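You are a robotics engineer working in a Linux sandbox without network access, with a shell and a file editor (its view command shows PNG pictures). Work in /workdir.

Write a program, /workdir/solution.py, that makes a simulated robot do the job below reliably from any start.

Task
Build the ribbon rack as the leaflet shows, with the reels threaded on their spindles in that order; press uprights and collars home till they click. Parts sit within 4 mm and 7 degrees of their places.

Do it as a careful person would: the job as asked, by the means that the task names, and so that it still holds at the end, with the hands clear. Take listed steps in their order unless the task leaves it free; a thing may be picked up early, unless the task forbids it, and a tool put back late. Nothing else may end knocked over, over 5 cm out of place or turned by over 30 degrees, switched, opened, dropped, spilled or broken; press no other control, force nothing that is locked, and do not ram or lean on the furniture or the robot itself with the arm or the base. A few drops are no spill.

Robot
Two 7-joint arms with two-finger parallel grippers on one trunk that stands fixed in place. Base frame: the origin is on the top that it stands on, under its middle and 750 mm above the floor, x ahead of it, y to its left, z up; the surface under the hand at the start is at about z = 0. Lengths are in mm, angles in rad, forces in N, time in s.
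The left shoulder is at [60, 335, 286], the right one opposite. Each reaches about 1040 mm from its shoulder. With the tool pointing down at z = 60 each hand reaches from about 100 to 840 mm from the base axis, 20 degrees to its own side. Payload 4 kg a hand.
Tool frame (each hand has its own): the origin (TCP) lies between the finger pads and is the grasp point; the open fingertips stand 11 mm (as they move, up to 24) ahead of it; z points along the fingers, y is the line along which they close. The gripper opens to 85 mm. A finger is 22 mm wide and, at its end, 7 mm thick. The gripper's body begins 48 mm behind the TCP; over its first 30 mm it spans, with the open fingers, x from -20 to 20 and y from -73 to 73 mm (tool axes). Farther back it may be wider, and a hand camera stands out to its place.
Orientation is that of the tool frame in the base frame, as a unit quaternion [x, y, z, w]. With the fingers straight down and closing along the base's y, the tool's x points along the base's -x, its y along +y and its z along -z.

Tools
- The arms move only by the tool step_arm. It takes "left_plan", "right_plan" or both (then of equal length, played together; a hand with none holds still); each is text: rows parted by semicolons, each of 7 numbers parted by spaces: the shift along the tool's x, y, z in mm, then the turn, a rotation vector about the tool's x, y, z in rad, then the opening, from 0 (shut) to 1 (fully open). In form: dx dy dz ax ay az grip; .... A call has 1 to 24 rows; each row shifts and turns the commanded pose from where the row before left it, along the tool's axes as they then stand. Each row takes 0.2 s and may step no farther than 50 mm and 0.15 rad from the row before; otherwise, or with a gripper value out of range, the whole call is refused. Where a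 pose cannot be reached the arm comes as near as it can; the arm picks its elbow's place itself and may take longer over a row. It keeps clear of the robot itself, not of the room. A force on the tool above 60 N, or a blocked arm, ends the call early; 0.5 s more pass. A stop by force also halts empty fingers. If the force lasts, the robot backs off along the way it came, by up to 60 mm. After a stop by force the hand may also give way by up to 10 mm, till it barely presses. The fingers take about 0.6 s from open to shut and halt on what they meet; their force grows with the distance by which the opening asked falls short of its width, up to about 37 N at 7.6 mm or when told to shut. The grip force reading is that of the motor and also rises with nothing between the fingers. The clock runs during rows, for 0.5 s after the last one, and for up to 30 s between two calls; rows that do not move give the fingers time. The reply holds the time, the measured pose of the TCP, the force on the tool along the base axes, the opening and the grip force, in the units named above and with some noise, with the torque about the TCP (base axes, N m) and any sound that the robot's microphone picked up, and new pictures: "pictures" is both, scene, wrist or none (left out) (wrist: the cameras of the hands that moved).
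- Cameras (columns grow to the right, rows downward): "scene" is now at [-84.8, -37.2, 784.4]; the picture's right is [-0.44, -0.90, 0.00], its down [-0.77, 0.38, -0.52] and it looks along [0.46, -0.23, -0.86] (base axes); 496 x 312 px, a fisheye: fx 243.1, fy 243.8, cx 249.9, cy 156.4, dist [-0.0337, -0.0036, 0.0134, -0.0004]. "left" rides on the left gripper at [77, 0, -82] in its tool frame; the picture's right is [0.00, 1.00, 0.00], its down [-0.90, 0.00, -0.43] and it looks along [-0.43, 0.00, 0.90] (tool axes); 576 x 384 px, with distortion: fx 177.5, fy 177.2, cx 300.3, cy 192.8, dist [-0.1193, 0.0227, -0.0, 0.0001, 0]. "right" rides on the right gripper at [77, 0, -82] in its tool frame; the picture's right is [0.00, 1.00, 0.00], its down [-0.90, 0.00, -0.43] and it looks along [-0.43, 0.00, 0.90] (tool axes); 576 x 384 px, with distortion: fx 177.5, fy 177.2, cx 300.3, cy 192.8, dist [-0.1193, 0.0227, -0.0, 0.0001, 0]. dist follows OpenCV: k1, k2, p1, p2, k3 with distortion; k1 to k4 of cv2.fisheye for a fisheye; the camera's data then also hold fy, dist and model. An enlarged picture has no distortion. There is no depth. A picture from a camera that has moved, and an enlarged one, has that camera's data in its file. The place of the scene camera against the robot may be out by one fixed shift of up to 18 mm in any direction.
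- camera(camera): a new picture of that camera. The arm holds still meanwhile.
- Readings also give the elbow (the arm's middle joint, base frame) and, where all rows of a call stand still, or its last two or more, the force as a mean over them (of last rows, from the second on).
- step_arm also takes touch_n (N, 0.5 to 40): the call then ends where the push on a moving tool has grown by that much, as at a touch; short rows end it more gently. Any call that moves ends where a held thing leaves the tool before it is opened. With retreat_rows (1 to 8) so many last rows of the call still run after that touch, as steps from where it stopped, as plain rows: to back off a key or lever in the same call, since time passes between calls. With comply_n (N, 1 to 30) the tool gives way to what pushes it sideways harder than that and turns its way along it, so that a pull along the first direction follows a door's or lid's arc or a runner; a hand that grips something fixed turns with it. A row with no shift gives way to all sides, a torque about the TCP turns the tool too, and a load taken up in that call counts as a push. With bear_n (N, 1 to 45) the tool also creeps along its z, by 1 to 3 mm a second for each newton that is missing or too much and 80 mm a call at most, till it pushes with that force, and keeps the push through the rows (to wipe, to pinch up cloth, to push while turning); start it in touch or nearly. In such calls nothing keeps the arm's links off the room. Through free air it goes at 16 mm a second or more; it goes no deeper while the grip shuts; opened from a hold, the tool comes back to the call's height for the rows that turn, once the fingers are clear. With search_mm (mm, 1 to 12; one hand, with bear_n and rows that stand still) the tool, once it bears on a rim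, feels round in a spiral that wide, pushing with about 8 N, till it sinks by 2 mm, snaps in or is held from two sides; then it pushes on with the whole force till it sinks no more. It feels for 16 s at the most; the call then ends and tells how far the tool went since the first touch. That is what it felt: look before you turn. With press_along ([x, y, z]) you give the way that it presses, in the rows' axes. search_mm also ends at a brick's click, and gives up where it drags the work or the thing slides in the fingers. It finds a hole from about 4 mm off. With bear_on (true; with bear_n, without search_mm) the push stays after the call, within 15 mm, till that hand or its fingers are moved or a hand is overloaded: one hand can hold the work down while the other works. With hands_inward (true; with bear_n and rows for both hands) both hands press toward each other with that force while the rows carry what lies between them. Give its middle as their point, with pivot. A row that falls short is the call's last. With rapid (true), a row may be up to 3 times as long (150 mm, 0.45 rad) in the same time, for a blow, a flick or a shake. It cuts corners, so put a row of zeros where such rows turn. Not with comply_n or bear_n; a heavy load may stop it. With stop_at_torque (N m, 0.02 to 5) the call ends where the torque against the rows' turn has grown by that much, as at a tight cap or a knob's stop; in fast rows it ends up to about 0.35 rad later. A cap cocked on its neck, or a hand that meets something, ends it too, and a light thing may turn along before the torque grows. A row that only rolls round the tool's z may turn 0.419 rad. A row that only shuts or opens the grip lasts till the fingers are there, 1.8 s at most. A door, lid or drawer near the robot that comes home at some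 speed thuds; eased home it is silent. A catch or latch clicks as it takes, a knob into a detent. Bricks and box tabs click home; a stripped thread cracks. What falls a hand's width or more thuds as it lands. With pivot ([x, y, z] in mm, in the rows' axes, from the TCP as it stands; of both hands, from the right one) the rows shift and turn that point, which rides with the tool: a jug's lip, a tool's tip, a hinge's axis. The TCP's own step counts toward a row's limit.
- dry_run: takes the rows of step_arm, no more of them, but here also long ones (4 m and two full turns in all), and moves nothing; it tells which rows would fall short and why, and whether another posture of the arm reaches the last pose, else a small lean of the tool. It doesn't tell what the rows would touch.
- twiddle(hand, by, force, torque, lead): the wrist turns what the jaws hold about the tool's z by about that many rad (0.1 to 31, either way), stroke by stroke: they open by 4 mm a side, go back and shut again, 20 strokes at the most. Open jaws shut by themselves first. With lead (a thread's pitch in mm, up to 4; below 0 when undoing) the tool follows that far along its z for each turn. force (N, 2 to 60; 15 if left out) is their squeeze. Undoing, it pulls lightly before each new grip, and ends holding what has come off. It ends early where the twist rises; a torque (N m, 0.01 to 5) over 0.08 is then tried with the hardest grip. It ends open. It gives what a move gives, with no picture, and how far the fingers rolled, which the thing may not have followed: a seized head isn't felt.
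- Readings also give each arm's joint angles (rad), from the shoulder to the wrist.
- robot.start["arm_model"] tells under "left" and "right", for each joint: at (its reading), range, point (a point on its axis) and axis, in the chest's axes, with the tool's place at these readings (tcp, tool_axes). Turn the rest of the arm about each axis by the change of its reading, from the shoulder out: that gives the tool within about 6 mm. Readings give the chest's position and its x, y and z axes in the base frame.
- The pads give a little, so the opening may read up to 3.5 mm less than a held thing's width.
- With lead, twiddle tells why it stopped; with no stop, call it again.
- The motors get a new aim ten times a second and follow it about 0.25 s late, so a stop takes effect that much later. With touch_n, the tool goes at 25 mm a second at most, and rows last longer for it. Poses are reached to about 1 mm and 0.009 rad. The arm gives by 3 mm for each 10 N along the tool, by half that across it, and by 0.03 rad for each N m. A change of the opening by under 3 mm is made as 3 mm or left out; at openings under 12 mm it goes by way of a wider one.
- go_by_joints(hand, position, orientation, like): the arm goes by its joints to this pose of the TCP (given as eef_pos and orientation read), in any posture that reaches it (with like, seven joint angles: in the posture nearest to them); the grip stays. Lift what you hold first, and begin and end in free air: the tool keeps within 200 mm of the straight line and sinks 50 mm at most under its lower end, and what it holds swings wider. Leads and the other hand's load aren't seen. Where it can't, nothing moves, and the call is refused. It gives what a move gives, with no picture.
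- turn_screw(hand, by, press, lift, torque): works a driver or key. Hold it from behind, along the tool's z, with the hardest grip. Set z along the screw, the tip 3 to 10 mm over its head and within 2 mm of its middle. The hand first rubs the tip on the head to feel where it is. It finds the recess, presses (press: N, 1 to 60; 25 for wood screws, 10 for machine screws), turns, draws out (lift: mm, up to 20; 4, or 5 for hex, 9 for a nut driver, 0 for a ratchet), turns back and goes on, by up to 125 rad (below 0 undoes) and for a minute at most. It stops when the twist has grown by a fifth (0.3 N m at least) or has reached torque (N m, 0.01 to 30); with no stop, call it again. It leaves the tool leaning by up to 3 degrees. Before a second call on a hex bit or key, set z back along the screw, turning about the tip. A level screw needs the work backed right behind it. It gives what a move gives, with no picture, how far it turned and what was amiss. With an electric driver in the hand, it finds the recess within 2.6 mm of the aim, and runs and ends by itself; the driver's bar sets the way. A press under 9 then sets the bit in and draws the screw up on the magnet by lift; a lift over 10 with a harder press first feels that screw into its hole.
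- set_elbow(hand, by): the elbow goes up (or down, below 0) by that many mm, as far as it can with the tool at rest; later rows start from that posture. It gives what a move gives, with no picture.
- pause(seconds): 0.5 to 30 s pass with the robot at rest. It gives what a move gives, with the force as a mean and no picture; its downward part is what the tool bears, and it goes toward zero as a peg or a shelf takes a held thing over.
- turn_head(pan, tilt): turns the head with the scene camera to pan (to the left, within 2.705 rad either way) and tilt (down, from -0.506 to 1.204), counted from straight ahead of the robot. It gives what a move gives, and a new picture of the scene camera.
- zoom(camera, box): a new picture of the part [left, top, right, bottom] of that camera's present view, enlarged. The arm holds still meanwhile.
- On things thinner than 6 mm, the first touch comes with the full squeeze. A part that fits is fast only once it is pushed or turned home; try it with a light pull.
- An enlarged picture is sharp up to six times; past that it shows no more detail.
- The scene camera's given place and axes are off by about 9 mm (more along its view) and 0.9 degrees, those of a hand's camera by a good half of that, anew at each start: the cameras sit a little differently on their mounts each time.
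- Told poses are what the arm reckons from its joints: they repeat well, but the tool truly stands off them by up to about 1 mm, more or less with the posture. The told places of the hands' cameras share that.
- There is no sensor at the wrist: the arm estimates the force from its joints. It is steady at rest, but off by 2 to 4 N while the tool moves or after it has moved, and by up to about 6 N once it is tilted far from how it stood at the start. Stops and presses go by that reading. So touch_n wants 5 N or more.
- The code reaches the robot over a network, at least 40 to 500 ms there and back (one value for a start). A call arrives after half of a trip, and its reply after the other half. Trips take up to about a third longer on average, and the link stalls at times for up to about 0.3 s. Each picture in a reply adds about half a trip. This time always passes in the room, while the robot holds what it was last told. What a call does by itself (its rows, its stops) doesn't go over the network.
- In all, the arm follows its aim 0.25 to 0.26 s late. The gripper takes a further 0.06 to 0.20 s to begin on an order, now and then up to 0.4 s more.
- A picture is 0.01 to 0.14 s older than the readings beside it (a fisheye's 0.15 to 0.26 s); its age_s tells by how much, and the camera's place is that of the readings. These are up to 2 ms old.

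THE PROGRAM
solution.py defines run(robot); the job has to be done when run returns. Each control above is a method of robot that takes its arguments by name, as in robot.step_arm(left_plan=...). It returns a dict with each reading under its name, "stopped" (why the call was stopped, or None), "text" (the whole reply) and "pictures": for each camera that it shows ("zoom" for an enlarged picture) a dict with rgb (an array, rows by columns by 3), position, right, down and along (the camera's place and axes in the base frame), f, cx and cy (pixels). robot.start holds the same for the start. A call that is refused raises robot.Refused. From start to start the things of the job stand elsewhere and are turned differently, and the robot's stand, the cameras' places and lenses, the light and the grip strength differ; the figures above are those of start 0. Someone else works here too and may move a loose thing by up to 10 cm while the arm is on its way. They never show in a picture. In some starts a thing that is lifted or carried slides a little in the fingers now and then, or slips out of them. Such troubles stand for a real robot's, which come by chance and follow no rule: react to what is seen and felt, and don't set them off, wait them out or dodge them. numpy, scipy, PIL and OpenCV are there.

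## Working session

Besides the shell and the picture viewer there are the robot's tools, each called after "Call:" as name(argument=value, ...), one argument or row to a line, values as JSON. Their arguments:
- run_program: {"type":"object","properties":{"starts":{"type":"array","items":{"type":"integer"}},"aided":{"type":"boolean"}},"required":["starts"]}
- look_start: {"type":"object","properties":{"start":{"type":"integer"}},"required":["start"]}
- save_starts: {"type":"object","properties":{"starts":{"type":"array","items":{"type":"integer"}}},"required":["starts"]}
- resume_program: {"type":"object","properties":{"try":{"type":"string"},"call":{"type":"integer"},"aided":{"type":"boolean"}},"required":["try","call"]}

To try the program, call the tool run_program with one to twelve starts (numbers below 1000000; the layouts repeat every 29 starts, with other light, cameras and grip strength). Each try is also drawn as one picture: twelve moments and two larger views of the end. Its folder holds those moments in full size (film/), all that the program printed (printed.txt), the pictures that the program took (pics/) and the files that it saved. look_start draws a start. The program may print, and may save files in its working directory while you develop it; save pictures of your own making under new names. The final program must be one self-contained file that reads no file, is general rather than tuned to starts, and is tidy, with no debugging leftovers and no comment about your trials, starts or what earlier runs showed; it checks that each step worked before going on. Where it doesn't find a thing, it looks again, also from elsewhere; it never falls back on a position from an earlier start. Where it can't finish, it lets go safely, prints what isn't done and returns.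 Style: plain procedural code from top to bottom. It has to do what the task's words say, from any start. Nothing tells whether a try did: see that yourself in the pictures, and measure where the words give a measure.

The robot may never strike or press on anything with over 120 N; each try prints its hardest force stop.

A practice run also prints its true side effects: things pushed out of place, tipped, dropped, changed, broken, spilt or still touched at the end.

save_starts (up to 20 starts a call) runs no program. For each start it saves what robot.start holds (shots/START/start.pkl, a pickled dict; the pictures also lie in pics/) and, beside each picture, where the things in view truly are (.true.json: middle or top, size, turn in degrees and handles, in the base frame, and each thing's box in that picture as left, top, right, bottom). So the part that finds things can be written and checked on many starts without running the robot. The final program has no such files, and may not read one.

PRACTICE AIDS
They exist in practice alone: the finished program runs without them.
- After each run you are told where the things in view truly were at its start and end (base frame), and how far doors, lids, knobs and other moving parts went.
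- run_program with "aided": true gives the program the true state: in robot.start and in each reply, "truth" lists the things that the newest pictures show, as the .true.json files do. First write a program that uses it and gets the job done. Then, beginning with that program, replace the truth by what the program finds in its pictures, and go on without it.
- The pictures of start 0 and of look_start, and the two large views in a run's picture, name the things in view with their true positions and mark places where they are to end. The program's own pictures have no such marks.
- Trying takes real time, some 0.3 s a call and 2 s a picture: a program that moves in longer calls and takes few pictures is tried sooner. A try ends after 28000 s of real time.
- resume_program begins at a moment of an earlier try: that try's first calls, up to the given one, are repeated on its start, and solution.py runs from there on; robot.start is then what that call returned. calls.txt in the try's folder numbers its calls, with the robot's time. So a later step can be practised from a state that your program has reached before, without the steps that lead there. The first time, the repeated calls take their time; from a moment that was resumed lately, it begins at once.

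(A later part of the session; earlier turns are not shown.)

```bash
cd /workdir; cat src/c_vision.py src/d_look.py
```

```text
# ---------------------------------------------------------------- pictures and model fitting

def camera_of(picture):
    axes = Rotation.from_matrix(np.array([picture['right'], picture['down'], picture['along']]).T).as_matrix()
    return pose(picture['position'], axes)


def eye_pose(view):
    return view['told'] @ HANDS[view['hand']]['correction']


def pixels(view, points):
    local = placed(inverse(eye_pose(view)), points)
    return local[..., :2] / np.maximum(local[..., 2:], 1) * view['f'] + view['centre']


def snap(hand, points, margin=12.0):
    """An enlarged picture of these points from where the hand stands."""
    state = HANDS[hand]
    lens = state['lens']
    local = placed(inverse(tool_pose(hand) @ state['mount'] @ state['correction']), np.reshape(points, (-1, 3)))
    depth = np.maximum(local[:, 2:], 20)
    rays = np.clip(np.vstack([(local[:, :2] - margin) / depth, (local[:, :2] + margin) / depth]), (-1.7, -1.2), (1.7, 1.2))
    low, high = rays.min(0), rays.max(0)
    corners = np.array([low, high, (low[0], high[1]), (high[0], low[1])])
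    r2 = (corners ** 2).sum(1, keepdims=True)
    spots = corners * (1 + lens['dist'][0] * r2 + lens['dist'][1] * r2 ** 2) * lens['f'] + (lens['cx'], lens['cy'])
    size = np.array(lens['rgb'].shape[1::-1])
    first = np.clip(spots.min(0), 0, size - 40)
    last = np.clip(spots.max(0), first + 40, size)
    picture = STATE['robot'].zoom(camera=hand, box=[int(v) for v in (*first, *np.ceil(last))])['pictures']['zoom']
    return view_of(hand, picture, tool_pose(hand), float(reading(hand, 'gripper_width')))


def view_of(hand, picture, tool, opening):
    rgb = np.asarray(picture['rgb'], np.float32)
    return {'hand': hand, 'rgb': cv2.GaussianBlur(rgb, (0, 0), 0.8), 'told': camera_of(picture), 'f': picture['f'],
            'centre': np.array([picture['cx'], picture['cy']]), 'tool': tool, 'opening': round(float(opening))}


def outline_of(part):
    """Corners of the box round a part."""
    return placed(part['pose'], block(*np.c_[part['shape']['low'], part['shape']['high']].ravel()))


def sample(image, spots):
    flat = spots.reshape(-1, 2).astype(np.float32)
    rows = -(-len(flat) // 1024)
    grid = np.resize(flat, (rows, 1024, 2))
    values = cv2.remap(image, grid, None, cv2.INTER_LINEAR, borderMode=cv2.BORDER_REPLICATE)
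    return values.reshape(rows * 1024, -1)[:len(flat)].reshape(*spots.shape[:-1], -1)


def in_sight(view, points, but=None):
    """Which points lie in the picture and are hidden neither by the hand nor by a known part."""
    eye, spots = eye_pose(view)[:3, 3], pixels(view, points)
    seen = ((spots > 4) & (spots < np.array(view['rgb'].shape[1::-1]) - 5)).all(1)
    blockers = [(fingers_shape(view['opening']), view['tool'], 1.5)]
    blockers += [(part['shape'], part['pose'], -0.3) for part in PARTS.values() if part['name'] != but]
    for shape, frame, grow in blockers:
        if seen.any():
            seen[seen] = ~hidden_by(shape, frame, points[seen], eye, grow)
    return seen


@lru_cache(maxsize=None)
def fingers_shape(opening):
    return make_shape(hand_shape(opening)['pieces'][:8], spacing=0)


def edges_from(eye, shape, frame):
    """Edge samples of the shape, in its own axes, that face the eye."""
    local = placed(inverse(frame), eye)
    edges = [shape['edges']]
    for radius, z0, z1 in shape['rods']:
        if np.hypot(*local[:2]) > 1.5 * radius:
            half = np.arccos(radius / np.hypot(*local[:2]))
            for bearing in np.arctan2(local[1], local[0]) + np.array([-half, half]):
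                x, y = radius * np.cos(bearing), radius * np.sin(bearing)
                edges.append(line((x, y, z0), (x, y, z1), 3.0))
    edges = np.vstack(edges)
    across = np.linalg.norm(np.cross(unit(local - edges[:, :3]), edges[:, 3:]), axis=1) > 0.25
    return edges[across & ~hidden_by(shape, frame, placed(frame, edges[:, :3]), eye, -0.7)]


def edges_in(view, part, frame):
    """Edge samples of the part, in its own axes, that the view would show with the part at this pose."""
    edges = edges_from(eye_pose(view)[:3, 3], part['shape'], frame)
    return edges[in_sight(view, placed(frame, edges[:, :3]), part['name'])]


def edge_offsets(view, points, directions, reach):
    """For each edge sample: its pixel, its normal, how far along that the picture has an edge, and how clear that is."""
    spots = pixels(view, points)
    along = unit(pixels(view, points + 0.1 * directions) - spots)
    normal = along[:, ::-1] * (-1, 1)
    steps = np.arange(-reach - 1.5, reach + 1.6, 0.5)
    probes = (spots[:, None, None] + steps[:, None, None] * normal[:, None, None]
              + np.arange(-2, 3)[:, None] * along[:, None, None])
    profile = sample(view['rgb'], probes).mean(2)
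    slope = np.linalg.norm(profile[:, 2:] - profile[:, :-2], axis=2) * 11 / np.sqrt(profile.mean((1, 2))[:, None] + 8)
    before, here, after, steps = slope[:, :-2], slope[:, 1:-1], slope[:, 2:], steps[2:-2]
    merit = np.where((here >= before) & (here > after), np.sqrt(here) * np.exp(-(steps / reach) ** 2), 0)
    best = np.arange(len(points)), merit.argmax(1)
    offset = steps[best[1]] + 0.25 * (before[best] - after[best]) / (before[best] - 2 * here[best] + after[best] - 1e-9)
    clear = np.where(merit[best] > 0, np.clip((here[best] - 2) / 8, 0, 1), 0)
    return spots, normal, np.where(clear > 0, offset, 0), clear


def edge_terms(view, part, frame, edges, reach):
    """For each edge sample: its offset (px), weight, slope against a small move of the part, and clearness."""
    eye = eye_pose(view)
    points = placed(frame, edges[:, :3])
    local = placed(inverse(eye), points)
    reach = float(np.clip(reach * view['f'] / np.median(local[:, 2]), 2.0, 24.0))
    _, normal, offset, clear = edge_offsets(view, points, edges[:, 3:] @ frame[:3, :3].T, reach)
    slope = view['f'] / local[:, 2:] * np.c_[normal, -(normal * local[:, :2]).sum(1) / local[:, 2]] @ eye[:3, :3].T
    weight = clear / (1 + (offset / (0.35 * reach)) ** 2) ** 2
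    return offset, weight, np.c_[slope, np.cross(points - frame[:3, 3], slope)], clear


def chroma(hue, saturation):
    return saturation * np.exp(1j * np.radians(hue))


def colour_share(part, views, frames):
    """For each of these poses of a roll: how well the views show every reel's colour where that would be."""
    reels, shown, agreed = ROLLS[part['kind']], 1e-6, 0.0
    expected = np.array([chroma(*COLOURS[colour][:2]) for colour in reels])[:, None, None]
    heights = np.array([reel_seat(colour)[2, 3] for colour in reels])[:, None, None] + np.array([[-3], [6]])
    for view in views:
        eyes = np.einsum('nij,ni->nj', frames[:, :3, :3], eye_pose(view)[:3, 3] - frames[:, :3, 3])
        bearings = np.arctan2(eyes[:, 1], eyes[:, 0])[:, None, None, None] + np.array([-0.5, 0, 0.5])
        local = np.stack(np.broadcast_arrays(27 * np.cos(bearings), 27 * np.sin(bearings), heights), -1)
        points = np.einsum('nij,nabcj->nabci', frames[:, :3, :3], local) + frames[:, None, None, None, :3, 3]
        spots = pixels(view, points)
        hsv = cv2.cvtColor(sample(view['rgb'], spots).reshape(-1, 1, 3) / 255, cv2.COLOR_RGB2HSV).reshape(points.shape)
        inside = ((spots > 0) & (spots < view['rgb'].shape[1::-1])).all(-1)
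        agreed += (inside * np.exp(-np.abs((chroma(hsv[..., 0], hsv[..., 1]) - expected) / 0.25) ** 2)).sum((1, 2, 3))
        shown += np.maximum(inside.sum((1, 2, 3)), 3 * len(reels))
    return agreed / shown


def nudged(frame, move):
    return pose(frame[:3, 3] + move[:3], turn(move[3:]) @ frame[:3, :3])


def move_between(start, end):
    return np.r_[end[:3, 3] - start[:3, 3], turn_of(end[:3, :3] @ start[:3, :3].T)]


def freedom(shift, degrees, axes=np.eye(3), pivot=(0, 0, 0)):
    """How firmly a fit holds to its first guess: the spread along and about these axes, at a pivot off the origin."""
    spread = np.r_[np.broadcast_to(shift, 3), np.radians(np.broadcast_to(degrees, 3))]
    lever = np.eye(6)
    lever[:3, 3:] = np.cross(np.eye(3), pivot).T
    scaled = np.kron(np.eye(2), axes.T) @ lever / spread[:, None]
    return scaled.T @ scaled


def fit(part, views, firm, reach=4.0, guess=None):
    """Fits the part's edges to the views. Returns its pose and the share of its edges that the pictures bear out."""
    guess = part['pose'] if guess is None else guess
    frame, shown, slack = guess, [], 1.1 if part['kind'] in ROLLS else 0.5
    for i, now in enumerate(np.r_[np.geomspace(reach, slack + 0.1, 7), slack + 0.1]):
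        if i % 3 == 0:
            shown = [(view, edges_in(view, part, frame)) for view in views]
            shown = [(view, edges) for view, edges in shown if len(edges) > 7]
        normal = firm.copy()
        pull = -firm @ move_between(guess, frame)
        agreed = []
        for view, edges in shown:
            offset, weight, slope, clear = edge_terms(view, part, frame, edges, now)
            weight = weight * 0.5 * min(1.0, 0.8 / now)
            normal += slope.T @ (slope * weight[:, None])
            pull += slope.T @ (offset * weight)
            allowed = np.maximum(1.2, slack * np.linalg.norm(slope[:, :3], axis=1))
            agreed.append(np.minimum(1, 2 * clear) / (1 + np.abs(offset / allowed) ** 4))
        if not agreed:
            return guess, 0.0
        frame = nudged(frame, np.linalg.solve(normal, pull))
    return frame, float(np.concatenate(agreed).mean())


def edge_field(image, blur):
    """For each pixel the doubled direction of its colour edge, up to 1 long, smeared over blur pixels."""
    soft = np.sqrt(image + 8) * 22
    dx, dy = cv2.Sobel(soft, cv2.CV_32F, 1, 0) / 8, cv2.Sobel(soft, cv2.CV_32F, 0, 1) / 8
    xx, yy, xy = (dx * dx).sum(2), (dy * dy).sum(2), (dx * dy).sum(2)
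    field = np.dstack([xx - yy, 2 * xy]) / (xx + yy + 40)[..., None]
    return cv2.GaussianBlur(field, (0, 0), blur)


def across_doubled(along):
    """What the edge field holds on edges that run along these directions."""
    return np.stack([along[..., 1] ** 2 - along[..., 0] ** 2, -2 * along[..., 0] * along[..., 1]], -1)


def distinct(part, frames, count, apart):
    """The first so many of these poses of the part that lie this far apart."""
    marks, chosen = (part['shape']['low'], part['shape']['high']), []
    for frame in frames:
        if len(chosen) < count and all(np.abs(placed(frame, marks) - placed(other, marks)).max() > apart for other in chosen):
            chosen.append(frame)
    return chosen


def best_guesses(part, views, guesses, blur=1.5, count=3, apart=4.0):
    """Of many poses close to the part's, the few whose edges agree best with the views."""
    guesses = np.reshape(guesses, (-1, 4, 4))
    score = np.zeros(len(guesses))
    for view in views:
        edges = edges_in(view, part, part['pose'])
        if len(edges) < 8:
            continue
        edges = edges[::-(-len(edges) // 150)]
        scale = view['f'] / np.linalg.norm(placed(part['pose'], edges[:, :3].mean(0)) - eye_pose(view)[:3, 3])
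        field = edge_field(view['rgb'], max(1.0, blur * scale))
        points = edges[:, :3] @ guesses[:, :3, :3].transpose(0, 2, 1) + guesses[:, None, :3, 3]
        spots = pixels(view, points)
        along = unit(pixels(view, points + 0.1 * edges[:, 3:] @ guesses[:, :3, :3].transpose(0, 2, 1)) - spots)
        score += (sample(field, spots) * across_doubled(along)).sum(2).mean(1)
    return distinct(part, guesses[np.argsort(-score)[:400]], count, apart)


def best_fit(part, views, firm, guesses, reach=3.0):
    return max((fit(part, views, firm, reach, guess) for guess in guesses), key=lambda found: found[1])


def near(frame, reach=8.0, step=2.0, yaws=(0,), heights=(0,)):
    """The pose, shifted and turned about the vertical in small steps."""
    steps = np.arange(-reach, reach + 0.1, step)
    turned = [nudged(frame, np.radians([0, 0, 0, 0, 0, yaw])) for yaw in yaws]
    return [shifted(each, (x, y, z)) for each in turned for x in steps for y in steps for z in heights]


def line_of_sight(view, part):
    """The step towards the camera that raises the part by 1 mm."""
    ray = eye_pose(view)[:3, 3] - placed(part['pose'], middle_of(part['shape']))
    return ray / ray[2]


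def look_alikes(part, ray):
    """Poses of a loose part that differ in height, slant or end for end, and look much the same along the ray."""
    middle, leans = pose(middle_of(part['shape'])), np.linspace(-0.6, 0.6, 11)
    frame = part['pose'] @ middle
    if abs(frame[2, 2]) < 0.7:
        flips = (pose(), spun(X, 180)) if part['kind'] in ('spindle', *ROLLS) else (pose(),)
        turned = [pointed(each, each[:3, 2] + lean * ray) @ flip for each in near(frame, 0, 1, range(-6, 7, 3))
                  for lean in np.linspace(-0.18, 0.18, 7) for flip in flips]
        leaned = [each @ pose((0, 0, z)) for each in turned for z in range(-36, 37, 3)]
    else:
        top = pose(part['shape']['high'] * Z)
        leaned = [pointed(frame @ top, (x, y, 1)) @ inverse(pivot) for x in leans for y in leans for pivot in (top, pose())]
    slides = np.array([pose(up * ray) for up in range(-8, 25, 4)])
    return (slides[:, None] @ np.array(leaned) @ inverse(middle)).reshape(-1, 4, 4)


def above_ground(part, frames):
    """At which of these poses the part's core lies clear of the table and of the large things."""
    shape = part['shape']
    core = middle_of(shape) + np.linspace(-0.4, 0.4, 9)[:, None] * (shape['high'] - shape['low']) * Z
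    points = (core @ frames[:, :3, :3].transpose(0, 2, 1) + frames[:, None, :3, 3]).reshape(-1, 3)
    clear = points[:, 2] > -1
    for other in PARTS.values():
        if other['kind'] in ('tray', 'mat', 'base', 'rack'):
            clear &= distances_to(other, points) > -1
    return clear.reshape(len(frames), -1).all(1)


def fit_loose(part, views, ray):
    """Fits a part whose height and slant are hardly known. Returns its pose and the share borne out."""
    guesses, fits = look_alikes(part, ray), [(part['pose'], 0.0)]
    for rough in best_guesses(part, views, guesses[above_ground(part, guesses)], 1.5, 8, 4):
        for guess in best_guesses(part, views, near(rough, 3, 1.5, (-1, 0, 1), (-3, 0, 3)), 0.8, 1):
            fits.append(fit(part, views, freedom(6, 6), 3.0, guess))
    return max(fits, key=lambda found: found[1] * above_ground(part, found[0][None])[0])


def fit_camera(hand, part, views):
    """Fits the camera's true place on the hand, and the pose of a part on the table. Returns whether the views agree."""
    guess, sightings = part['pose'], []
    for view in views:
        guesses = best_guesses(part, [view], near(guess, 18, 2, (-1.5, 0, 1.5), (-12, -8, -4, 0, 4, 8, 12)), count=6, apart=3)
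        frame, share = best_fit(part, [view], freedom(20, 3), guesses)
        if share > 0.8:
            sightings.append((view['told'], inverse(eye_pose(view)) @ frame))
    if len(sightings) < 4:
        return False

    def misfit(move):
        frame, correction = nudged(guess, move[:6]), nudged(np.eye(4), move[6:])
        errors = [move_between(frame, told @ correction @ seen) / np.repeat((0.4, 0.005), 3) for told, seen in sightings]
        return np.concatenate(errors + [move / (30, 30, 0.1, 1e-4, 1e-4, 1, 4, 4, 4, 0.006, 0.006, 0.006)])

    best = least_squares(misfit, np.zeros(12), loss='soft_l1', x_scale='jac')
    part['pose'], HANDS[hand]['correction'] = nudged(guess, best.x[:6]), nudged(np.eye(4), best.x[6:])
    return np.sqrt(np.mean(best.fun ** 2)) < 2
# ---------------------------------------------------------------- looking

def lookout(point, distance, yaw, slant=0.0, pitch=0.0):
    """The tool's pose at which the camera sees the point at this distance, slant degrees towards the fingers."""
    frame, slant = downward(yaw, pitch), np.radians(slant)
    return shifted(frame, point - placed(frame, (77 - distance * np.sin(slant), 0, distance * np.cos(slant) - 82)))


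def snap_part(hand, part, margin=14.0):
    """An enlarged picture of as much of the part as the hand's camera can see from where it stands."""
    state = HANDS[hand]
    wide = dict(view_of(hand, state['lens'], tool_pose(hand), reading(hand, 'gripper_width')), told=tool_pose(hand) @ state['mount'])
    edges = edges_in(wide, part, part['pose'])
    return snap(hand, placed(part['pose'], edges[:, :3]) if len(edges) > 20 else outline_of(part), margin)


def calibrate(hand):
    """Looks at the base from all round to learn how the camera truly sits on the hand."""
    base, side = PARTS['base'], 1 if hand == 'left' else -1
    middle, views = placed(base['pose'], (0, 0, BASE_TOP)), []
    for yaw, distance, slant in ((0, 330, 8), (0, 215, 8), (90, 235, 8), (180, 215, 8), (180, 330, 8), (250, 280, 8),
                                 (135, 290, 0), (45, 290, 0), (90, 350, 0), (215, 350, 0)):
        goal = lookout(middle, distance, side * yaw, slant)
        if clearance([goal], 85) > 18 and travel(hand, goal):
            views.append(snap(hand, outline_of(base), 14))
            if len(views) >= 6 and fit_camera(hand, base, views):
                return
    if not fit_camera(hand, base, views):
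        raise Trouble(f'the {hand} camera does not see the base well')


def heights_of(part, frame):
    """How high each point of the part's skin lies above the large things; a step close beside it does not count."""
    skin = placed(frame, part['shape']['skin'])
    return skin[:, 2] - np.min([ground_under(skin + (x, y, 0)) for x, y in ((2, 0), (-2, 0), (0, 2), (0, -2))], 0)


def resting(part, frame, ray):
    """The pose at which the part would rest on the large things, found by tilting it and sliding it along the ray."""
    for _ in range(3):
        skin = placed(frame, part['shape']['skin'])
        middle = skin.mean(0)
        ways = np.array([unit(frame[:3, 2] * (1, 1, 0))] if part['kind'] != 'upright' and abs(frame[2, 2]) < 0.7 else [X, Y])
        lifts = np.c_[np.ones(len(skin)), (skin - middle) @ ways.T]
        move = linprog(np.eye(len(ways) + 1)[0], -lifts, heights_of(part, frame), bounds=[(None, None)] + [(-0.1, 0.1)] * len(ways)).x
        frame = pose(middle + move[0] * ray, turn(np.cross(move[1:] @ ways, Z))) @ pose(-middle) @ frame
    return frame


def refit(part, views, reach=8.0):
    """Fits a resting part anew, close to where it is thought to be. Returns its pose and the share borne out."""
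    kind, frame = part['kind'], part['pose']
    if not is_small(part):
        firm = freedom((20, 20, 0.5), (0.15, 0.15, 10))
        guesses = near(frame, reach, 2 + reach / 60, np.arange(-reach / 4, reach / 4 + 1, 2))
    elif kind == 'upright' and part['on'] is not None:
        firm, guesses = freedom((10, 10, 1), (0.01, 0.01, 5)), near(frame, reach, yaws=(-2, 0, 2))
    elif part['on'] is PARTS['tray'] and kind != 'bar':
        firm, leans = freedom((0.2, 0.2, 0.01), 2), np.linspace(-0.05, 0.05, 11)
        guesses = [pointed(frame, (x, y, 1)) for x in leans for y in leans]
    else:
        firm, guesses = freedom((10, 10, 3), (4, 4, 5)), near(frame, reach, yaws=(-2, 0, 2), heights=(-4, 0, 4))
    frame, share = best_fit(part, views, firm, [frame] + best_guesses(part, views, guesses))
    if part['shape']['rods'] and kind != 'collar' and abs(frame[2, 2]) < 0.7:
        frame, share = best_fit(part, views, firm, [frame @ pose((0, 0, z)) for z in (0, -9, -6, -3, 3, 6, 9)], 2.0)
    if is_disc(part) or abs(frame[2, 2]) < 0.7:
        ray = np.mean([line_of_sight(view, part) for view in views], 0)
        rest = resting(part, frame, ray) if part['on'] is None else part['pose']
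        rest, rest_share = fit(part, views, freedom((10, 10, 0.2), (0.15, 0.15, 5)), 3.0, rest)
        if rest_share > share - 0.1 and rest[2, 3] > frame[2, 3] - 12:
            return rest, rest_share
        if part['on'] is None:
            frame = shifted(frame, max(0, -heights_of(part, frame).min()) * ray)
    return frame, share


def check_part(part, views):
    """Whether the views show the part about where it is thought to be; if so, its pose is put right.

    A part that is hard to see from here, but is found in its place time and again, needs less and less proof.
    """
    frame, share = refit(part, views)
    if share < GOOD_FIT - 0.1 * part['doubts']:
        part['doubts'] = min(3, part['doubts'] + 1)
        return False
    move_part(part, frame)
    part['doubts'] = 0
    return True


def check_held(hand):
    """Measures how the part lies in the fingers, in which it may have slid or swung. Returns whether that worked."""
    part, tool = HANDS[hand]['held'], tool_pose(hand)
    view = snap_part(hand, part, 10)
    pad = tool @ pose((0, 0, fingertip(grip_width(part)) - 10))
    across = unit(np.cross(Y, part['in_hand'][:3, 2]))
    square = {'upright': 0.01, 'spindle': 0.6, 'bar': 0.6}.get(part['kind'], 4)
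    cocks = [spun(across, angle) for angle in (range(-9, 10, 3) if square > 1 else [0])]
    slips = np.array([pad @ pose((x, 0, z)) @ spun(Y, angle) for x in range(-10, 11, 2) for z in range(-6, 17, 2)
                      for angle in range(-24, 25, 3)])[:, None] @ np.array(cocks) @ inverse(pad) @ part['pose']
    firm = freedom((4, 0.7, 4), (square, 5, square), tool[:3, :3], pad[:3, 3] - part['pose'][:3, 3])
    frame, share = best_fit(part, [view], firm, [part['pose']] + best_guesses(part, [view], slips, 1.0, 5, 3), 2.0)
    if share > GOOD_FIT - 0.1:
        part['pose'], part['in_hand'] = frame, inverse(tool) @ frame
    return share > GOOD_FIT - 0.1
```

```bash
cd /workdir; cat src/da_survey.py src/db_search.py src/e_handle.py
```

```text
# ---------------------------------------------------------------- finding things

def on_plane(view, spots, height):
    """Where the rays through these pixels meet the level plane at this height."""
    eye = eye_pose(view)
    rays = np.c_[(np.reshape(spots, (-1, 2)) - view['centre']) / view['f'], np.ones(np.size(spots) // 2)] @ eye[:3, :3].T
    return eye[:3, 3] + rays * (height - eye[2, 3]) / np.minimum(rays[:, 2:], -0.2)


def matches(view, shape, turns, height, scale, count, apart):
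    """The best matches of the shape's outline from above, turned in each of these ways, at this height in the view."""
    rows, columns = view['rgb'].shape[:2]
    corners = on_plane(view, [(0, 0), (columns, 0), (0, rows), (columns, rows)], height)[:, :2]
    low, high = np.maximum(corners.min(0), WORK_AREA[0]), np.minimum(corners.max(0), WORK_AREA[1])
    grid = np.stack(np.meshgrid(np.arange(low[0], high[0], scale), np.arange(low[1], high[1], scale), height), -1)[:, :, 0]
    few = grid[::4, ::4]
    seen = in_sight(view, few.reshape(-1, 3)).reshape(few.shape[:2]).astype(np.float32)
    field = edge_field(sample(view['rgb'], pixels(view, grid)), 1.0) * cv2.resize(seen, grid.shape[1::-1])[..., None]
    best, best_turn = np.full(grid.shape[:2], -1.0, np.float32), np.zeros(grid.shape[:2], int)
    for i, frame in enumerate(turns):
        edges = edges_from(1e4 * Z, shape, frame)
        spots = np.round(placed(frame, edges[:, :3])[:, :2] / scale).astype(int)
        along = unit(edges[:, 3:] @ frame[:2, :3].T)
        half = np.abs(spots).max(0)
        kernel = np.zeros((*(2 * half[::-1] + 1), 2), np.float32)
        np.add.at(kernel, tuple((spots + half).T[::-1]), across_doubled(along) / len(edges))
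        score = sum(cv2.filter2D(field[..., k], -1, kernel[..., k], borderType=cv2.BORDER_CONSTANT) for k in (0, 1))
        best_turn[score > best] = i
        best = np.maximum(best, score)
    size = 2 * int(apart / scale) + 1
    peaks = np.argwhere(best >= cv2.dilate(best, np.ones((size, size))))
    peaks = peaks[np.argsort(-best[tuple(peaks.T)])[:count]]
    return [(float(best[r, c]), shifted(turns[best_turn[r, c]], grid[r, c] * (1, 1, 0))) for r, c in peaks]


def find_flat(kind, views, height, yaws, spins=(0,)):
    """Adds the best match for a large flat thing that lies apart from the known ones. Returns the view that shows it."""
    found = [(0.55, None, None)]
    for view in views:
        for _, frame in matches(view, shape_of(kind), [spun(Z, yaw) for yaw in yaws], height, 3.0, 4, 30):
            for spin in spins if all(gap(frame, part['pose'])[0] > 150 for part in PARTS.values()) else ():
                part = new_part(kind, kind, frame @ spun(Z, spin))
                part['pose'], share = fit(part, [view], freedom((20, 20, 8), (1, 1, 5)), 6.0)
                seen = len(edges_in(view, part, part['pose'])) / len(part['shape']['edges'])
                found.append((share * seen ** 0.3, view, part['pose']))
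    _, view, frame = max(found, key=lambda each: each[0])
    if view is not None:
        if kind == 'base':
            strips = [placed(frame, line((-70, y, BASE_TOP + 1), (70, y, BASE_TOP + 1))[:, :3]) for y in (-82, 82)]
            front, back = (np.median(sample(view['rgb'], pixels(view, strip)), axis=0) for strip in strips)
            frame = frame if front[1] / front[0] > back[1] / back[0] else frame @ spun(Z, 180)
        add_part(kind, kind, pose(frame[:3, 3] * (1, 1, 0)) @ spun(Z, yaw_of(frame)))
    return view


def bench_axes():
    """Midway between tray and mat, with x from the tray to the mat."""
    tray, mat = PARTS['tray']['pose'][:3, 3], PARTS['mat']['pose'][:3, 3]
    return pose((tray + mat) / 2 * (1, 1, 0)) @ spun(Z, np.degrees(np.arctan2(mat[1] - tray[1], mat[0] - tray[0])))


def find_leaflet(views):
    """The leaflet's easel, where there is one, stands between the work and the robot."""
    bench, found = bench_axes(), []
    part = new_part('leaflet', 'leaflet', bench @ pose((0, 220, 0)))
    guesses = [bench @ pose((x, y, 0)) @ spun(Z, yaw)
               for x in range(-150, 151, 6) for y in range(160, 300, 4) for yaw in range(-12, 13, 2)]
    for view in views:
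        found.append(best_fit(part, [view], freedom((20, 20, 5), (1, 1, 3)), best_guesses(part, [view], guesses, 4.0, 5, 12), 8.0))
    frame, share = max(found, key=lambda each: each[1])
    if share > 0.45:
        add_part('leaflet', 'leaflet', frame)


def look_down(spot, regions, height=HIGH, margin=0):
    """Pictures of regions (sets of points), taken from above the spot, with the hand at this height or higher."""
    for height in np.arange(height, HIGH + 1, 30):
        goal = lookout(spot[:3, 3], (height + 82) / np.cos(np.radians(9)), yaw_of(spot) - 90, 9)
        stretch = {hand: np.linalg.norm(placed(goal, (0, 0, -309)) - STATE['shoulders'][hand]) for hand in HANDS}
        for hand in sorted(HANDS, key=lambda hand: abs(stretch[hand] - 560)):
            if stretch[hand] < 730 and clearance([goal], 85) > 20:
                park(other_hand(hand))
                if HANDS[hand]['grip'] < 1:
                    set_opening(hand, 85)
                if travel(hand, goal):
                    return [snap(hand, region, margin) for region in regions]
    return []


def tile(spot, y, width, depth):
    return placed(spot, block(-width / 2, width / 2, y - depth / 2, y + depth / 2, 10, 10))


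def find_bench():
    """Finds base, tray, mat and leaflet, from more and more places. Returns the pictures."""
    views = []
    for spots in (((480, -230), (450, 130)), ((560, -80), (330, 60)), ((330, -300), (500, 330))):
        for x, y in spots:
            spot = pose((x, y, 0)) @ spun(Z, 90)
            views += look_down(spot, [tile(spot, 0, 800, 530)])
        for kind, height, most, spins in (('base', BASE_TOP, 180, (0, 180)), ('tray', MAT_TOP, 180, (0, 180)), ('mat', MAT_TOP, 90, (0,))):
            if kind not in PARTS and find_flat(kind, views, height, range(0, most, 2), spins) is None:
                break
        else:
            find_leaflet(views)
            return views
    raise Trouble('base, tray and mat were not all found')


def look_round(again):
    """Pictures of the whole bench; each time again they are taken from other places."""
    x, y = ((0, 0), (70, 40), (-70, -40), (-20, 90))[again % 4]
    spots = [bench_axes() @ pose((along + x, y, 0)) for along in (-360, -160, 110, 300)]
    if gap(HANDS['left']['aim'], bench_axes())[0] < gap(HANDS['right']['aim'], bench_axes())[0]:
        spots.reverse()
    return [view for spot in spots for view in look_down(spot, [tile(spot, y, 430, 286) for y in (-110, 110)])]
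def settled(part, ray):
    """The part's pose, slid along the line of sight till it rests on the table or on other parts."""
    skin = placed(part['pose'], part['shape']['skin'])

    def free(up):
        moves = [up * ray + (x, y, 0) for x in (0, -4, 4) for y in (0, -4, 4)]
        return skin[:, 2].min() + up > 0 and any(all(distance_to(other, skin + move) > 0 for other in PARTS.values() if other is not part) for move in moves)

    was_free = free(0)
    for up in np.arange(0, 14, 0.5) * (-1 if was_free else 1):
        if free(up) != was_free:
            return shifted(part['pose'], up * ray)
    return part['pose']


def colour_of(view, part):
    """Hue, saturation and brightness."""
    middle = middle_of(part['shape'])
    points = placed(part['pose'], middle + 0.75 * (part['shape']['skin'] - middle))
    rgb = np.median(sample(view['rgb'], pixels(view, points)), axis=0)
    return cv2.cvtColor(np.float32([[rgb]]) / 255, cv2.COLOR_RGB2HSV)[0, 0]


def colour_gap(colour, kind):
    if kind not in COLOURS:
        return 0.0
    chroma = [saturation * np.exp(1j * np.radians(hue)) for hue, saturation, _ in (colour, COLOURS[kind])]
    return np.hypot(abs(chroma[0] - chroma[1]), 0.4 * (colour[2] - COLOURS[kind][2]))


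def sightings(kind, views, on_side, height, count):
    """What may be loose parts of this kind, with their middles at about this height."""
    shape = shape_of(kind)
    sides = (90, -90) if kind == 'upright' else (90,)
    turns = [spun(Z, yaw) @ spun(Y, side) for side in sides for yaw in range(0, 360, 3)] if on_side else [pose()]
    turns = [each @ pose(-middle_of(shape)) for each in turns]
    top, scale = 0 if on_side else shape['high'][2], 2.5 if kind == 'upright' else 1.5
    rough = [(score, shifted(frame, height * Z), view) for view in views
             for score, frame in matches(view, shape, turns, height + top, scale, count, 20)]
    taken = [placed(part['pose'], middle_of(part['shape'])) for part in PARTS.values() if part['on'] is None and is_small(part)]
    found = []
    for _, frame, view in sorted(rough, key=lambda each: -each[0]):
        middle = placed(frame, middle_of(shape))
        if len(found) < count and all(np.hypot(*(middle - other)[:2]) > 15 for other in taken):
            taken.append(middle)
            part = new_part('sighting', kind, frame)
            ray = line_of_sight(view, part)
            part['pose'], share = fit_loose(part, [view], ray)
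            seen = len(edges_in(view, part, part['pose'])) / len(edges_from(eye_pose(view)[:3, 3], shape, part['pose']))
            found.append({'share': share * seen ** 0.2, 'colour': colour_of(view, part), 'ray': ray, 'rough': frame,
                          'part': part, 'view': view})
    return found


def look_closely(part, ray):
    """Fits a part to two close pictures from either side. Returns whether they bear out its shape and colour."""
    spot = pose(placed(part['pose'], middle_of(part['shape'])) * (1, 1, 0), bench_axes()[:3, :3])
    views = [view for x, y in ((-80, 50), (80, 10)) for view in look_down(spot @ pose((x, y, 0)), [outline_of(part)], 200, 25)]
    if not views:
        return False
    part['pose'] = fit_loose(part, views, ray)[0]
    check_part(part, views)
    merits = [fit(part, [view], freedom(2, 0.5), 2.0)[1] - colour_gap(colour_of(view, part), part['kind']) for view in views]
    return np.mean(merits) > GOOD_FIT - 0.1


def search(kinds, views, on_side, height):
    """Looks for the lost parts of these kinds, which have about the same shape, and tells them apart by colour."""
    lost = [part for part in LOST.values() if part['kind'] in kinds]
    found = sightings(lost[0]['kind'], views, on_side, height, len(lost) + 5) if lost else []
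    while lost and found:
        merit = np.array([[each['share'] - colour_gap(each['colour'], part['kind']) for each in found] for part in lost])
        i, j = np.unravel_index(merit.argmax(), merit.shape)
        part, sighting = lost[i], found.pop(j)
        if merit[i, j] < 0.4:
            break
        if part['kind'] in UPPER_REELS + LOWER_REELS and not on_side:
            top = sighting['part']['pose'] @ pose(sighting['part']['shape']['high'] * Z)
            part['pose'] = top @ pose(-part['shape']['high'] * Z)
            part['pose'] = settled(part, sighting['ray'])
            sure = merit[i, j] > GOOD_FIT and check_part(part, [sighting['view']])
        else:
            part['pose'] = sighting['rough']
            sure = look_closely(part, sighting['ray'])
        if sure:
            find(lost.pop(i), settled(part, sighting['ray']), None)


def edge_volume(views, grid, directions):
    """For each direction and each point of the grid: how well the views bear out an edge there that no known part has."""
    volume = np.zeros((len(directions), *grid.shape[:-1]), np.float32)
    for view in views:
        spots, scale = pixels(view, grid), view['f'] / np.linalg.norm(eye_pose(view)[:3, 3] - grid.mean((0, 1, 2)))
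        field = sample(np.pad(edge_field(view['rgb'], 1.5 * scale)[1:-1, 1:-1], ((1, 1), (1, 1), (0, 0))), spots)
        slopes = np.stack([pixels(view, grid + step) - spots for step in np.eye(3)], -1).astype(np.float32)
        for i, direction in enumerate(directions.astype(np.float32)):
            volume[i] += (field * across_doubled(unit(slopes @ direction))).sum(-1) / len(views)
    points = grid.reshape(-1, 3)
    room = np.min([points[:, 2]] + [distances_to(part, points) for part in PARTS.values()], 0).reshape(grid.shape[:-1])
    return np.where(room < -6, np.float32(-0.3), maximum_filter(volume * (room > 3), (1, 2, 2, 2)))


def tumbled(part):
    """Turns about the part's middle that cover the ways in which it may lean or stand."""
    if part['kind'] == 'upright':
        turns = [spun(Z, yaw) @ spun(X, pitch) @ spun(Y, lean)
                 for yaw in range(0, 360, 8) for pitch in range(-16, 17, 8) for lean in range(-88, 89, 8)]
    else:
        turns = [spun(Z, yaw) @ spun(Y, lean) for yaw in range(0, 360, 6) for lean in range(0, 139, 6)]
    return [each @ pose(-middle_of(part['shape'])) for each in turns]


def fallen_guesses(part, views, spot, count):
    """The poses, with the part's middle within 130 mm of the spot, whose edges agree best with the views."""
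    step, rim, size = 5.0, 20, (53, 53, 26)
    corner = np.r_[spot[:2] - 130, 0]
    grid = corner + step * (np.moveaxis(np.indices(np.add(size, 2 * rim)), 0, -1) - rim)
    directions = unit(np.array([way for way in product(range(-2, 3), repeat=3) if way > (0, 0, 0) and np.gcd.reduce(way) == 1]))
    volume, found = edge_volume(views, grid, directions), []
    for frame in tumbled(part):
        edges = np.vstack([edges_from(eye_pose(view)[:3, 3] - spot, part['shape'], frame) for view in views])
        edges = edges[np.linspace(0, len(edges) - 1, 70).astype(int)]
        cells = np.round(placed(frame, edges[:, :3]) / step).astype(int) + rim
        ways = np.abs(edges[:, 3:] @ frame[:3, :3].T @ directions.T).argmax(1)
        score = np.zeros(size, np.float32)
        for way, (x, y, z) in zip(ways, cells):
            score += volume[way, x:x + size[0], y:y + size[1], z:z + size[2]]
        found.append((score.max(), shifted(frame, corner + step * np.array(np.unravel_index(score.argmax(), size)))))
    return distinct(part, [frame for _, frame in sorted(found, key=lambda each: -each[0])], count, 14)


def fit_fallen(part, views, spot):
    """Fits a part that may lean or stand anyhow near the spot. Returns its pose and the share borne out."""
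    jolts = np.random.default_rng(0).normal(size=(2000, 6)) * (3, 3, 4, 0.05, 0.05, 0.05)
    middle, fits = pose(middle_of(part['shape'])), []
    for guess in fallen_guesses(part, views, spot, 12):
        guesses = [nudged(guess @ middle, jolt) @ inverse(middle) for jolt in jolts]
        frame, share = best_fit(part, views, freedom(6, 6), best_guesses(dict(part, pose=guess), views, guesses), 4.0)
        seen = sum(len(edges_in(view, part, frame)) for view in views)
        whole = sum(len(edges_from(eye_pose(view)[:3, 3], part['shape'], frame)) for view in views)
        fits.append((frame, share * (seen / whole) ** 0.3))
    return max(fits, key=lambda found: found[1])


def is_shown(part, views, reach=8.0):
    """Whether the views that see most of the part bear it out; its pose is put right where it has clearly moved."""
    counts = [len(edges_in(view, part, part['pose'])) * view['f'] for view in views]
    for i in np.argsort(counts)[:-4:-1]:
        frame, share = refit(part, [views[i]], reach) if counts[i] > 0.4 * max(counts) else (None, 0)
        if share > GOOD_FIT and colour_gap(colour_of(views[i], dict(part, pose=frame)), part['kind']) < 0.3:
            corners = outline_of(part)
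            if np.abs(outline_of(dict(part, pose=frame)) - corners)[:, :2].max() > 6:
                move_part(part, frame)
            return True
    return False


def take_stock():
    """Looks over the whole bench: which parts are still where they were, and where the others are."""
    views = look_round(STATE['rounds'])
    STATE['rounds'] += 1
    for part in list(PARTS.values()):
        bare = not any(other['on'] is part for other in PARTS.values())
        if part['kind'] in ('base', 'rack', 'tray', 'mat') and not is_shown(part, views):
            is_shown(part, views, 110)
        elif is_small(part) and bare and part['on'] in (None, PARTS['tray']) and not is_shown(part, views):
            lose(part)
    for part in list(LOST.values()):
        for on, seat in part.pop('seats', ()):
            part.update(pose=on['pose'] @ seat, on=on)
            if is_shown(part, views) and gap(part['pose'], on['pose'] @ seat)[0] < 10:
                find(part, part['pose'], on)
                break
            part['on'] = None
    search(['upright'], views, True, 22)
    for roll in ROLLS:
        search([roll], views, True, 32)
    search(UPPER_REELS + LOWER_REELS, views, False, 18)
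    for kind, on_side, height in (('spindle', True, 16), ('bar', True, 15), ('collar', False, 11)):
        search([kind], views, on_side, height)
# ---------------------------------------------------------------- choosing grips

def round_grip(part, height, pitch, beyond):
    """Fingers across a round part at this height, pitched off its axis, with the tips so far beyond that axis."""
    return pose((0, 0, height)) @ downward(0, pitch) @ pose((0, 0, beyond - fingertip(grip_width(part))))


def upright_grips(part):
    if is_flat(part):
        return [(abs(pitch - 40) / 5, pose((-5.3 * face, y, 23)) @ spun(Y, 90 * face) @ downward(90, -pitch * side)
                 @ pose((-11 * side, 0, -fingertip(grip_width(part)))) @ spun(Z, 0))
                for face in (np.sign(part['pose'][2, 0]),) for pitch, y in ((30, -17.5), (45, -11.6)) for side in (1,)]
    spots = {(18, 66): 0, (55, 70): 8, (-28, 25): 10, (20, 15): 12, (58, 20): 12}
    return [(spots[spot] + abs(pitch) / 5 + cost, pose((0, *spot)) @ spun(X, pitch) @ downward(yaw))
            for spot in spots for pitch in range(-75, 166, 15) for cost, yaw in ((0, 90), (6, -90))]


def grips_of(part):
    """Ways to hold the part: cost, and the tool's pose in the part's axes."""
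    kind = part['kind']
    if kind == 'upright':
        return upright_grips(part)
    if is_disc(part) and abs(part['pose'][2, 2]) < 0.7:
        return [(pitch / 10, round_grip(part, 0, pitch, 3)) for pitch in (35, 45, 55)]
    if is_disc(part):
        best, depth = 0 if kind == 'collar' else 27, part['shape']['high'][2] - 1.5
        return [(abs(pitch - best) / 2 + less ** 2, round_grip(part, 0, pitch, (depth - less - 11 * np.sin(lean)) / np.cos(lean)))
                for pitch, lean in ((0, 0), (14, 0.244), (27, 0.471)) for less in (0, 1.5, 3)
                if depth - less - 11 * np.sin(lean) > -1]
    heights, pitches, depths = {
        'spindle': ({50: 0, 75: 1, 105: 4}, {-55: 0, -63: 1, -72: 3, 55: 25, 100: 20, 125: 20}, {8: 0, 5: 2, 2: 6}),
        'bar': ({0: 0, -22: 3, 22: 3, -40: 6, 40: 6}, {60: 1, 90: 0, 120: 1}, {6: 0, 4: 2, 2.5: 5, 1: 20}),
    }.get(kind, ({72: 0, 58: 3, 90: 4}, {72: 0, 85: 1, 60: 3, 48: 8, 110: 6, 130: 12, -72: 8, -110: 6, -130: 12},
                 {18: 0, 13: 8, 8: 20, 4: 35}))
    return [(heights[height] + pitches[pitch] + depths[depth], round_grip(part, height, pitch, depth))
            for height, pitch, depth in product(heights, pitches, depths)]


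def spins_of(part, step):
    """The turns that leave the part as it is."""
    flips = (0, 180) if is_disc(part) or part['kind'] == 'bar' else (0,)
    angles = (0,) if part['kind'] == 'upright' else range(0, 360, step)
    return [spun(Z, angle) @ spun(X, flip) for flip in flips for angle in angles]


def awkwardness(hand, tool):
    """A cost for stretching far and for leaning the tool; infinite where the pose is out of the question."""
    stretch = np.linalg.norm(placed(tool, (0, 0, -309)) - STATE['shoulders'][hand])
    lean = angle_between(tool[:3, 2], -Z)
    return np.inf if stretch > 726 or lean > 88 else (max(0, stretch - 660) / 20) ** 2 + lean / 20


def tightness(room):
    return np.inf if room < 1 else max(0, 7 - room) ** 2


def backed(tool, by):
    return tool @ pose((0, 0, -by))


def varied(ways):
    """The ways, cheapest first, without those that differ little from a cheaper one."""
    chosen = []
    for cost, tool in sorted(ways, key=lambda way: way[0]):
        if all(gap(tool, other)[1] > 20 for _, other in chosen):
            chosen.append((cost, tool))
    return chosen


def opening_for(part, tool):
    """How far the fingers open to come to this pose on the part, less where it is tight; and the room that leaves."""
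    path, ways = [backed(tool, by) for by in (0, 12, 35, 70)], []
    for spare in (SPARE_OPENING, TIGHT_OPENING):
        ways.append((grip_width(part) + spare, clearance(path, grip_width(part) + spare, None, (), 5)))
        if ways[-1][1] > 2:
            break
    return max(ways, key=lambda way: way[1])


def ways_to_take(hand, part, grip):
    """Tool poses with this grip on the part, each with its cost."""
    ways = []
    for spin in spins_of(part, 15 if abs(part['pose'][2, 2]) > 0.7 else 8):
        tool = part['pose'] @ spin @ grip
        cost = awkwardness(hand, tool) + gap(HANDS[hand]['aim'], tool)[1] / 90
        if cost < np.inf:
            room = clearance([tool, shifted(tool, 20 * Z)], grip_width(part), None, [part['name']], 7)
            cost += tightness(room if room < 1 else min(room, 1.4 * opening_for(part, tool)[1]))
        if cost < np.inf:
            ways.append((cost, tool))
    return varied(ways)


def way_in(tool, place, step=3.0):
    """The tool's path from the entry above a place down to this pose, at which the part sits in it."""
    stops = [shifted(tool, place['on']['pose'][:3, :3] @ offset) for offset in place['way']] + [tool]
    return stops[:1] + [frame for a, b in zip(stops, stops[1:]) for frame in between(a, b, step)]


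def way_out(tool, place):
    return [backed(tool, d) for d in range(10, 70, 10)] if place['seat'][2, 2] < 0.5 else way_in(tool, place, 12)[-2::-1]


def ways_to_put(hand, part, in_hand, place):
    """Tool poses that put the part in its place, with any spin about its axis, each with its cost."""
    ways, width = [], grip_width(part)
    for spin in spins_of(part, 15 if place['seat'][2, 2] > 0.5 else 5):
        tool = place['on']['pose'] @ place['seat'] @ spin @ inverse(in_hand)
        cost = awkwardness(hand, tool) + awkwardness(hand, shifted(tool, place['way'][0][2] * Z)) / 4
        if cost < np.inf:
            room = clearance([tool] + way_out(tool, place)[::2], width + TIGHT_OPENING, None, [part['name']], 7)
            cost += tightness(room if room < 1 else clearance(way_in(tool, place, 12), width, None, [part['name']], room))
        if cost < np.inf:
            ways.append((cost, tool))
    return sorted(ways, key=lambda way: way[0])


def lookout_for(tool, place):
    """Beside the entry, so that the held part does not hide its place from the camera."""
    return shifted(way_in(tool, place, 1e3)[0], -place['aside'] * unit(tool[:3, 0] * (1, 1, 0)))


def can_carry(hand, joints, start, tool, place, opening, load):
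    found = route(hand, joints, start, lookout_for(tool, place), opening, load)
    return found is not None and follow(hand, found[1], way_in(tool, place, 30)) is not None


def choose_grip(part, place, hands):
    """The hand and its pose on the part that get the part to its place with the most room and ease."""
    width, arrivals = grip_width(part), {}
    queue = [(8 * rank + cost + 3, hand, grip, None, None) for rank, hand in enumerate(hands) for cost, grip in grips_of(part)]
    for _ in range(700):
        if not queue:
            break
        queue.sort(key=lambda option: -option[0])
        cost, hand, grip, take, put = queue.pop()
        if take is None:
            takes = ways_to_take(hand, part, grip)[:8]
            puts = varied(ways_to_put(hand, part, inverse(grip), place)) if takes else []
            queue += [(cost - 3 + a + b + gap(take, put)[1] / 90, hand, grip, take, put) for a, take in takes for b, put in puts]
            continue
        lifted, key = shifted(take, LIFT * Z), (hand, take.tobytes())
        if key not in arrivals:
            found = route(hand, reading(hand, 'joint angles'), HANDS[hand]['aim'], backed(take, 70), opening_for(part, take)[0], None)
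            arrivals[key] = found and follow(hand, found[1], between(backed(take, 70), take) + between(take, lifted))
        if arrivals[key] is not None:
            part['hand'] = hand
            fits = can_carry(hand, arrivals[key], lifted, put, place, width, (part['shape'], inverse(grip)))
            del part['hand']
            if fits:
                return hand, inverse(part['pose']) @ take
    raise NoWay(f"there is no way to get the {part['name']} to its place")
```

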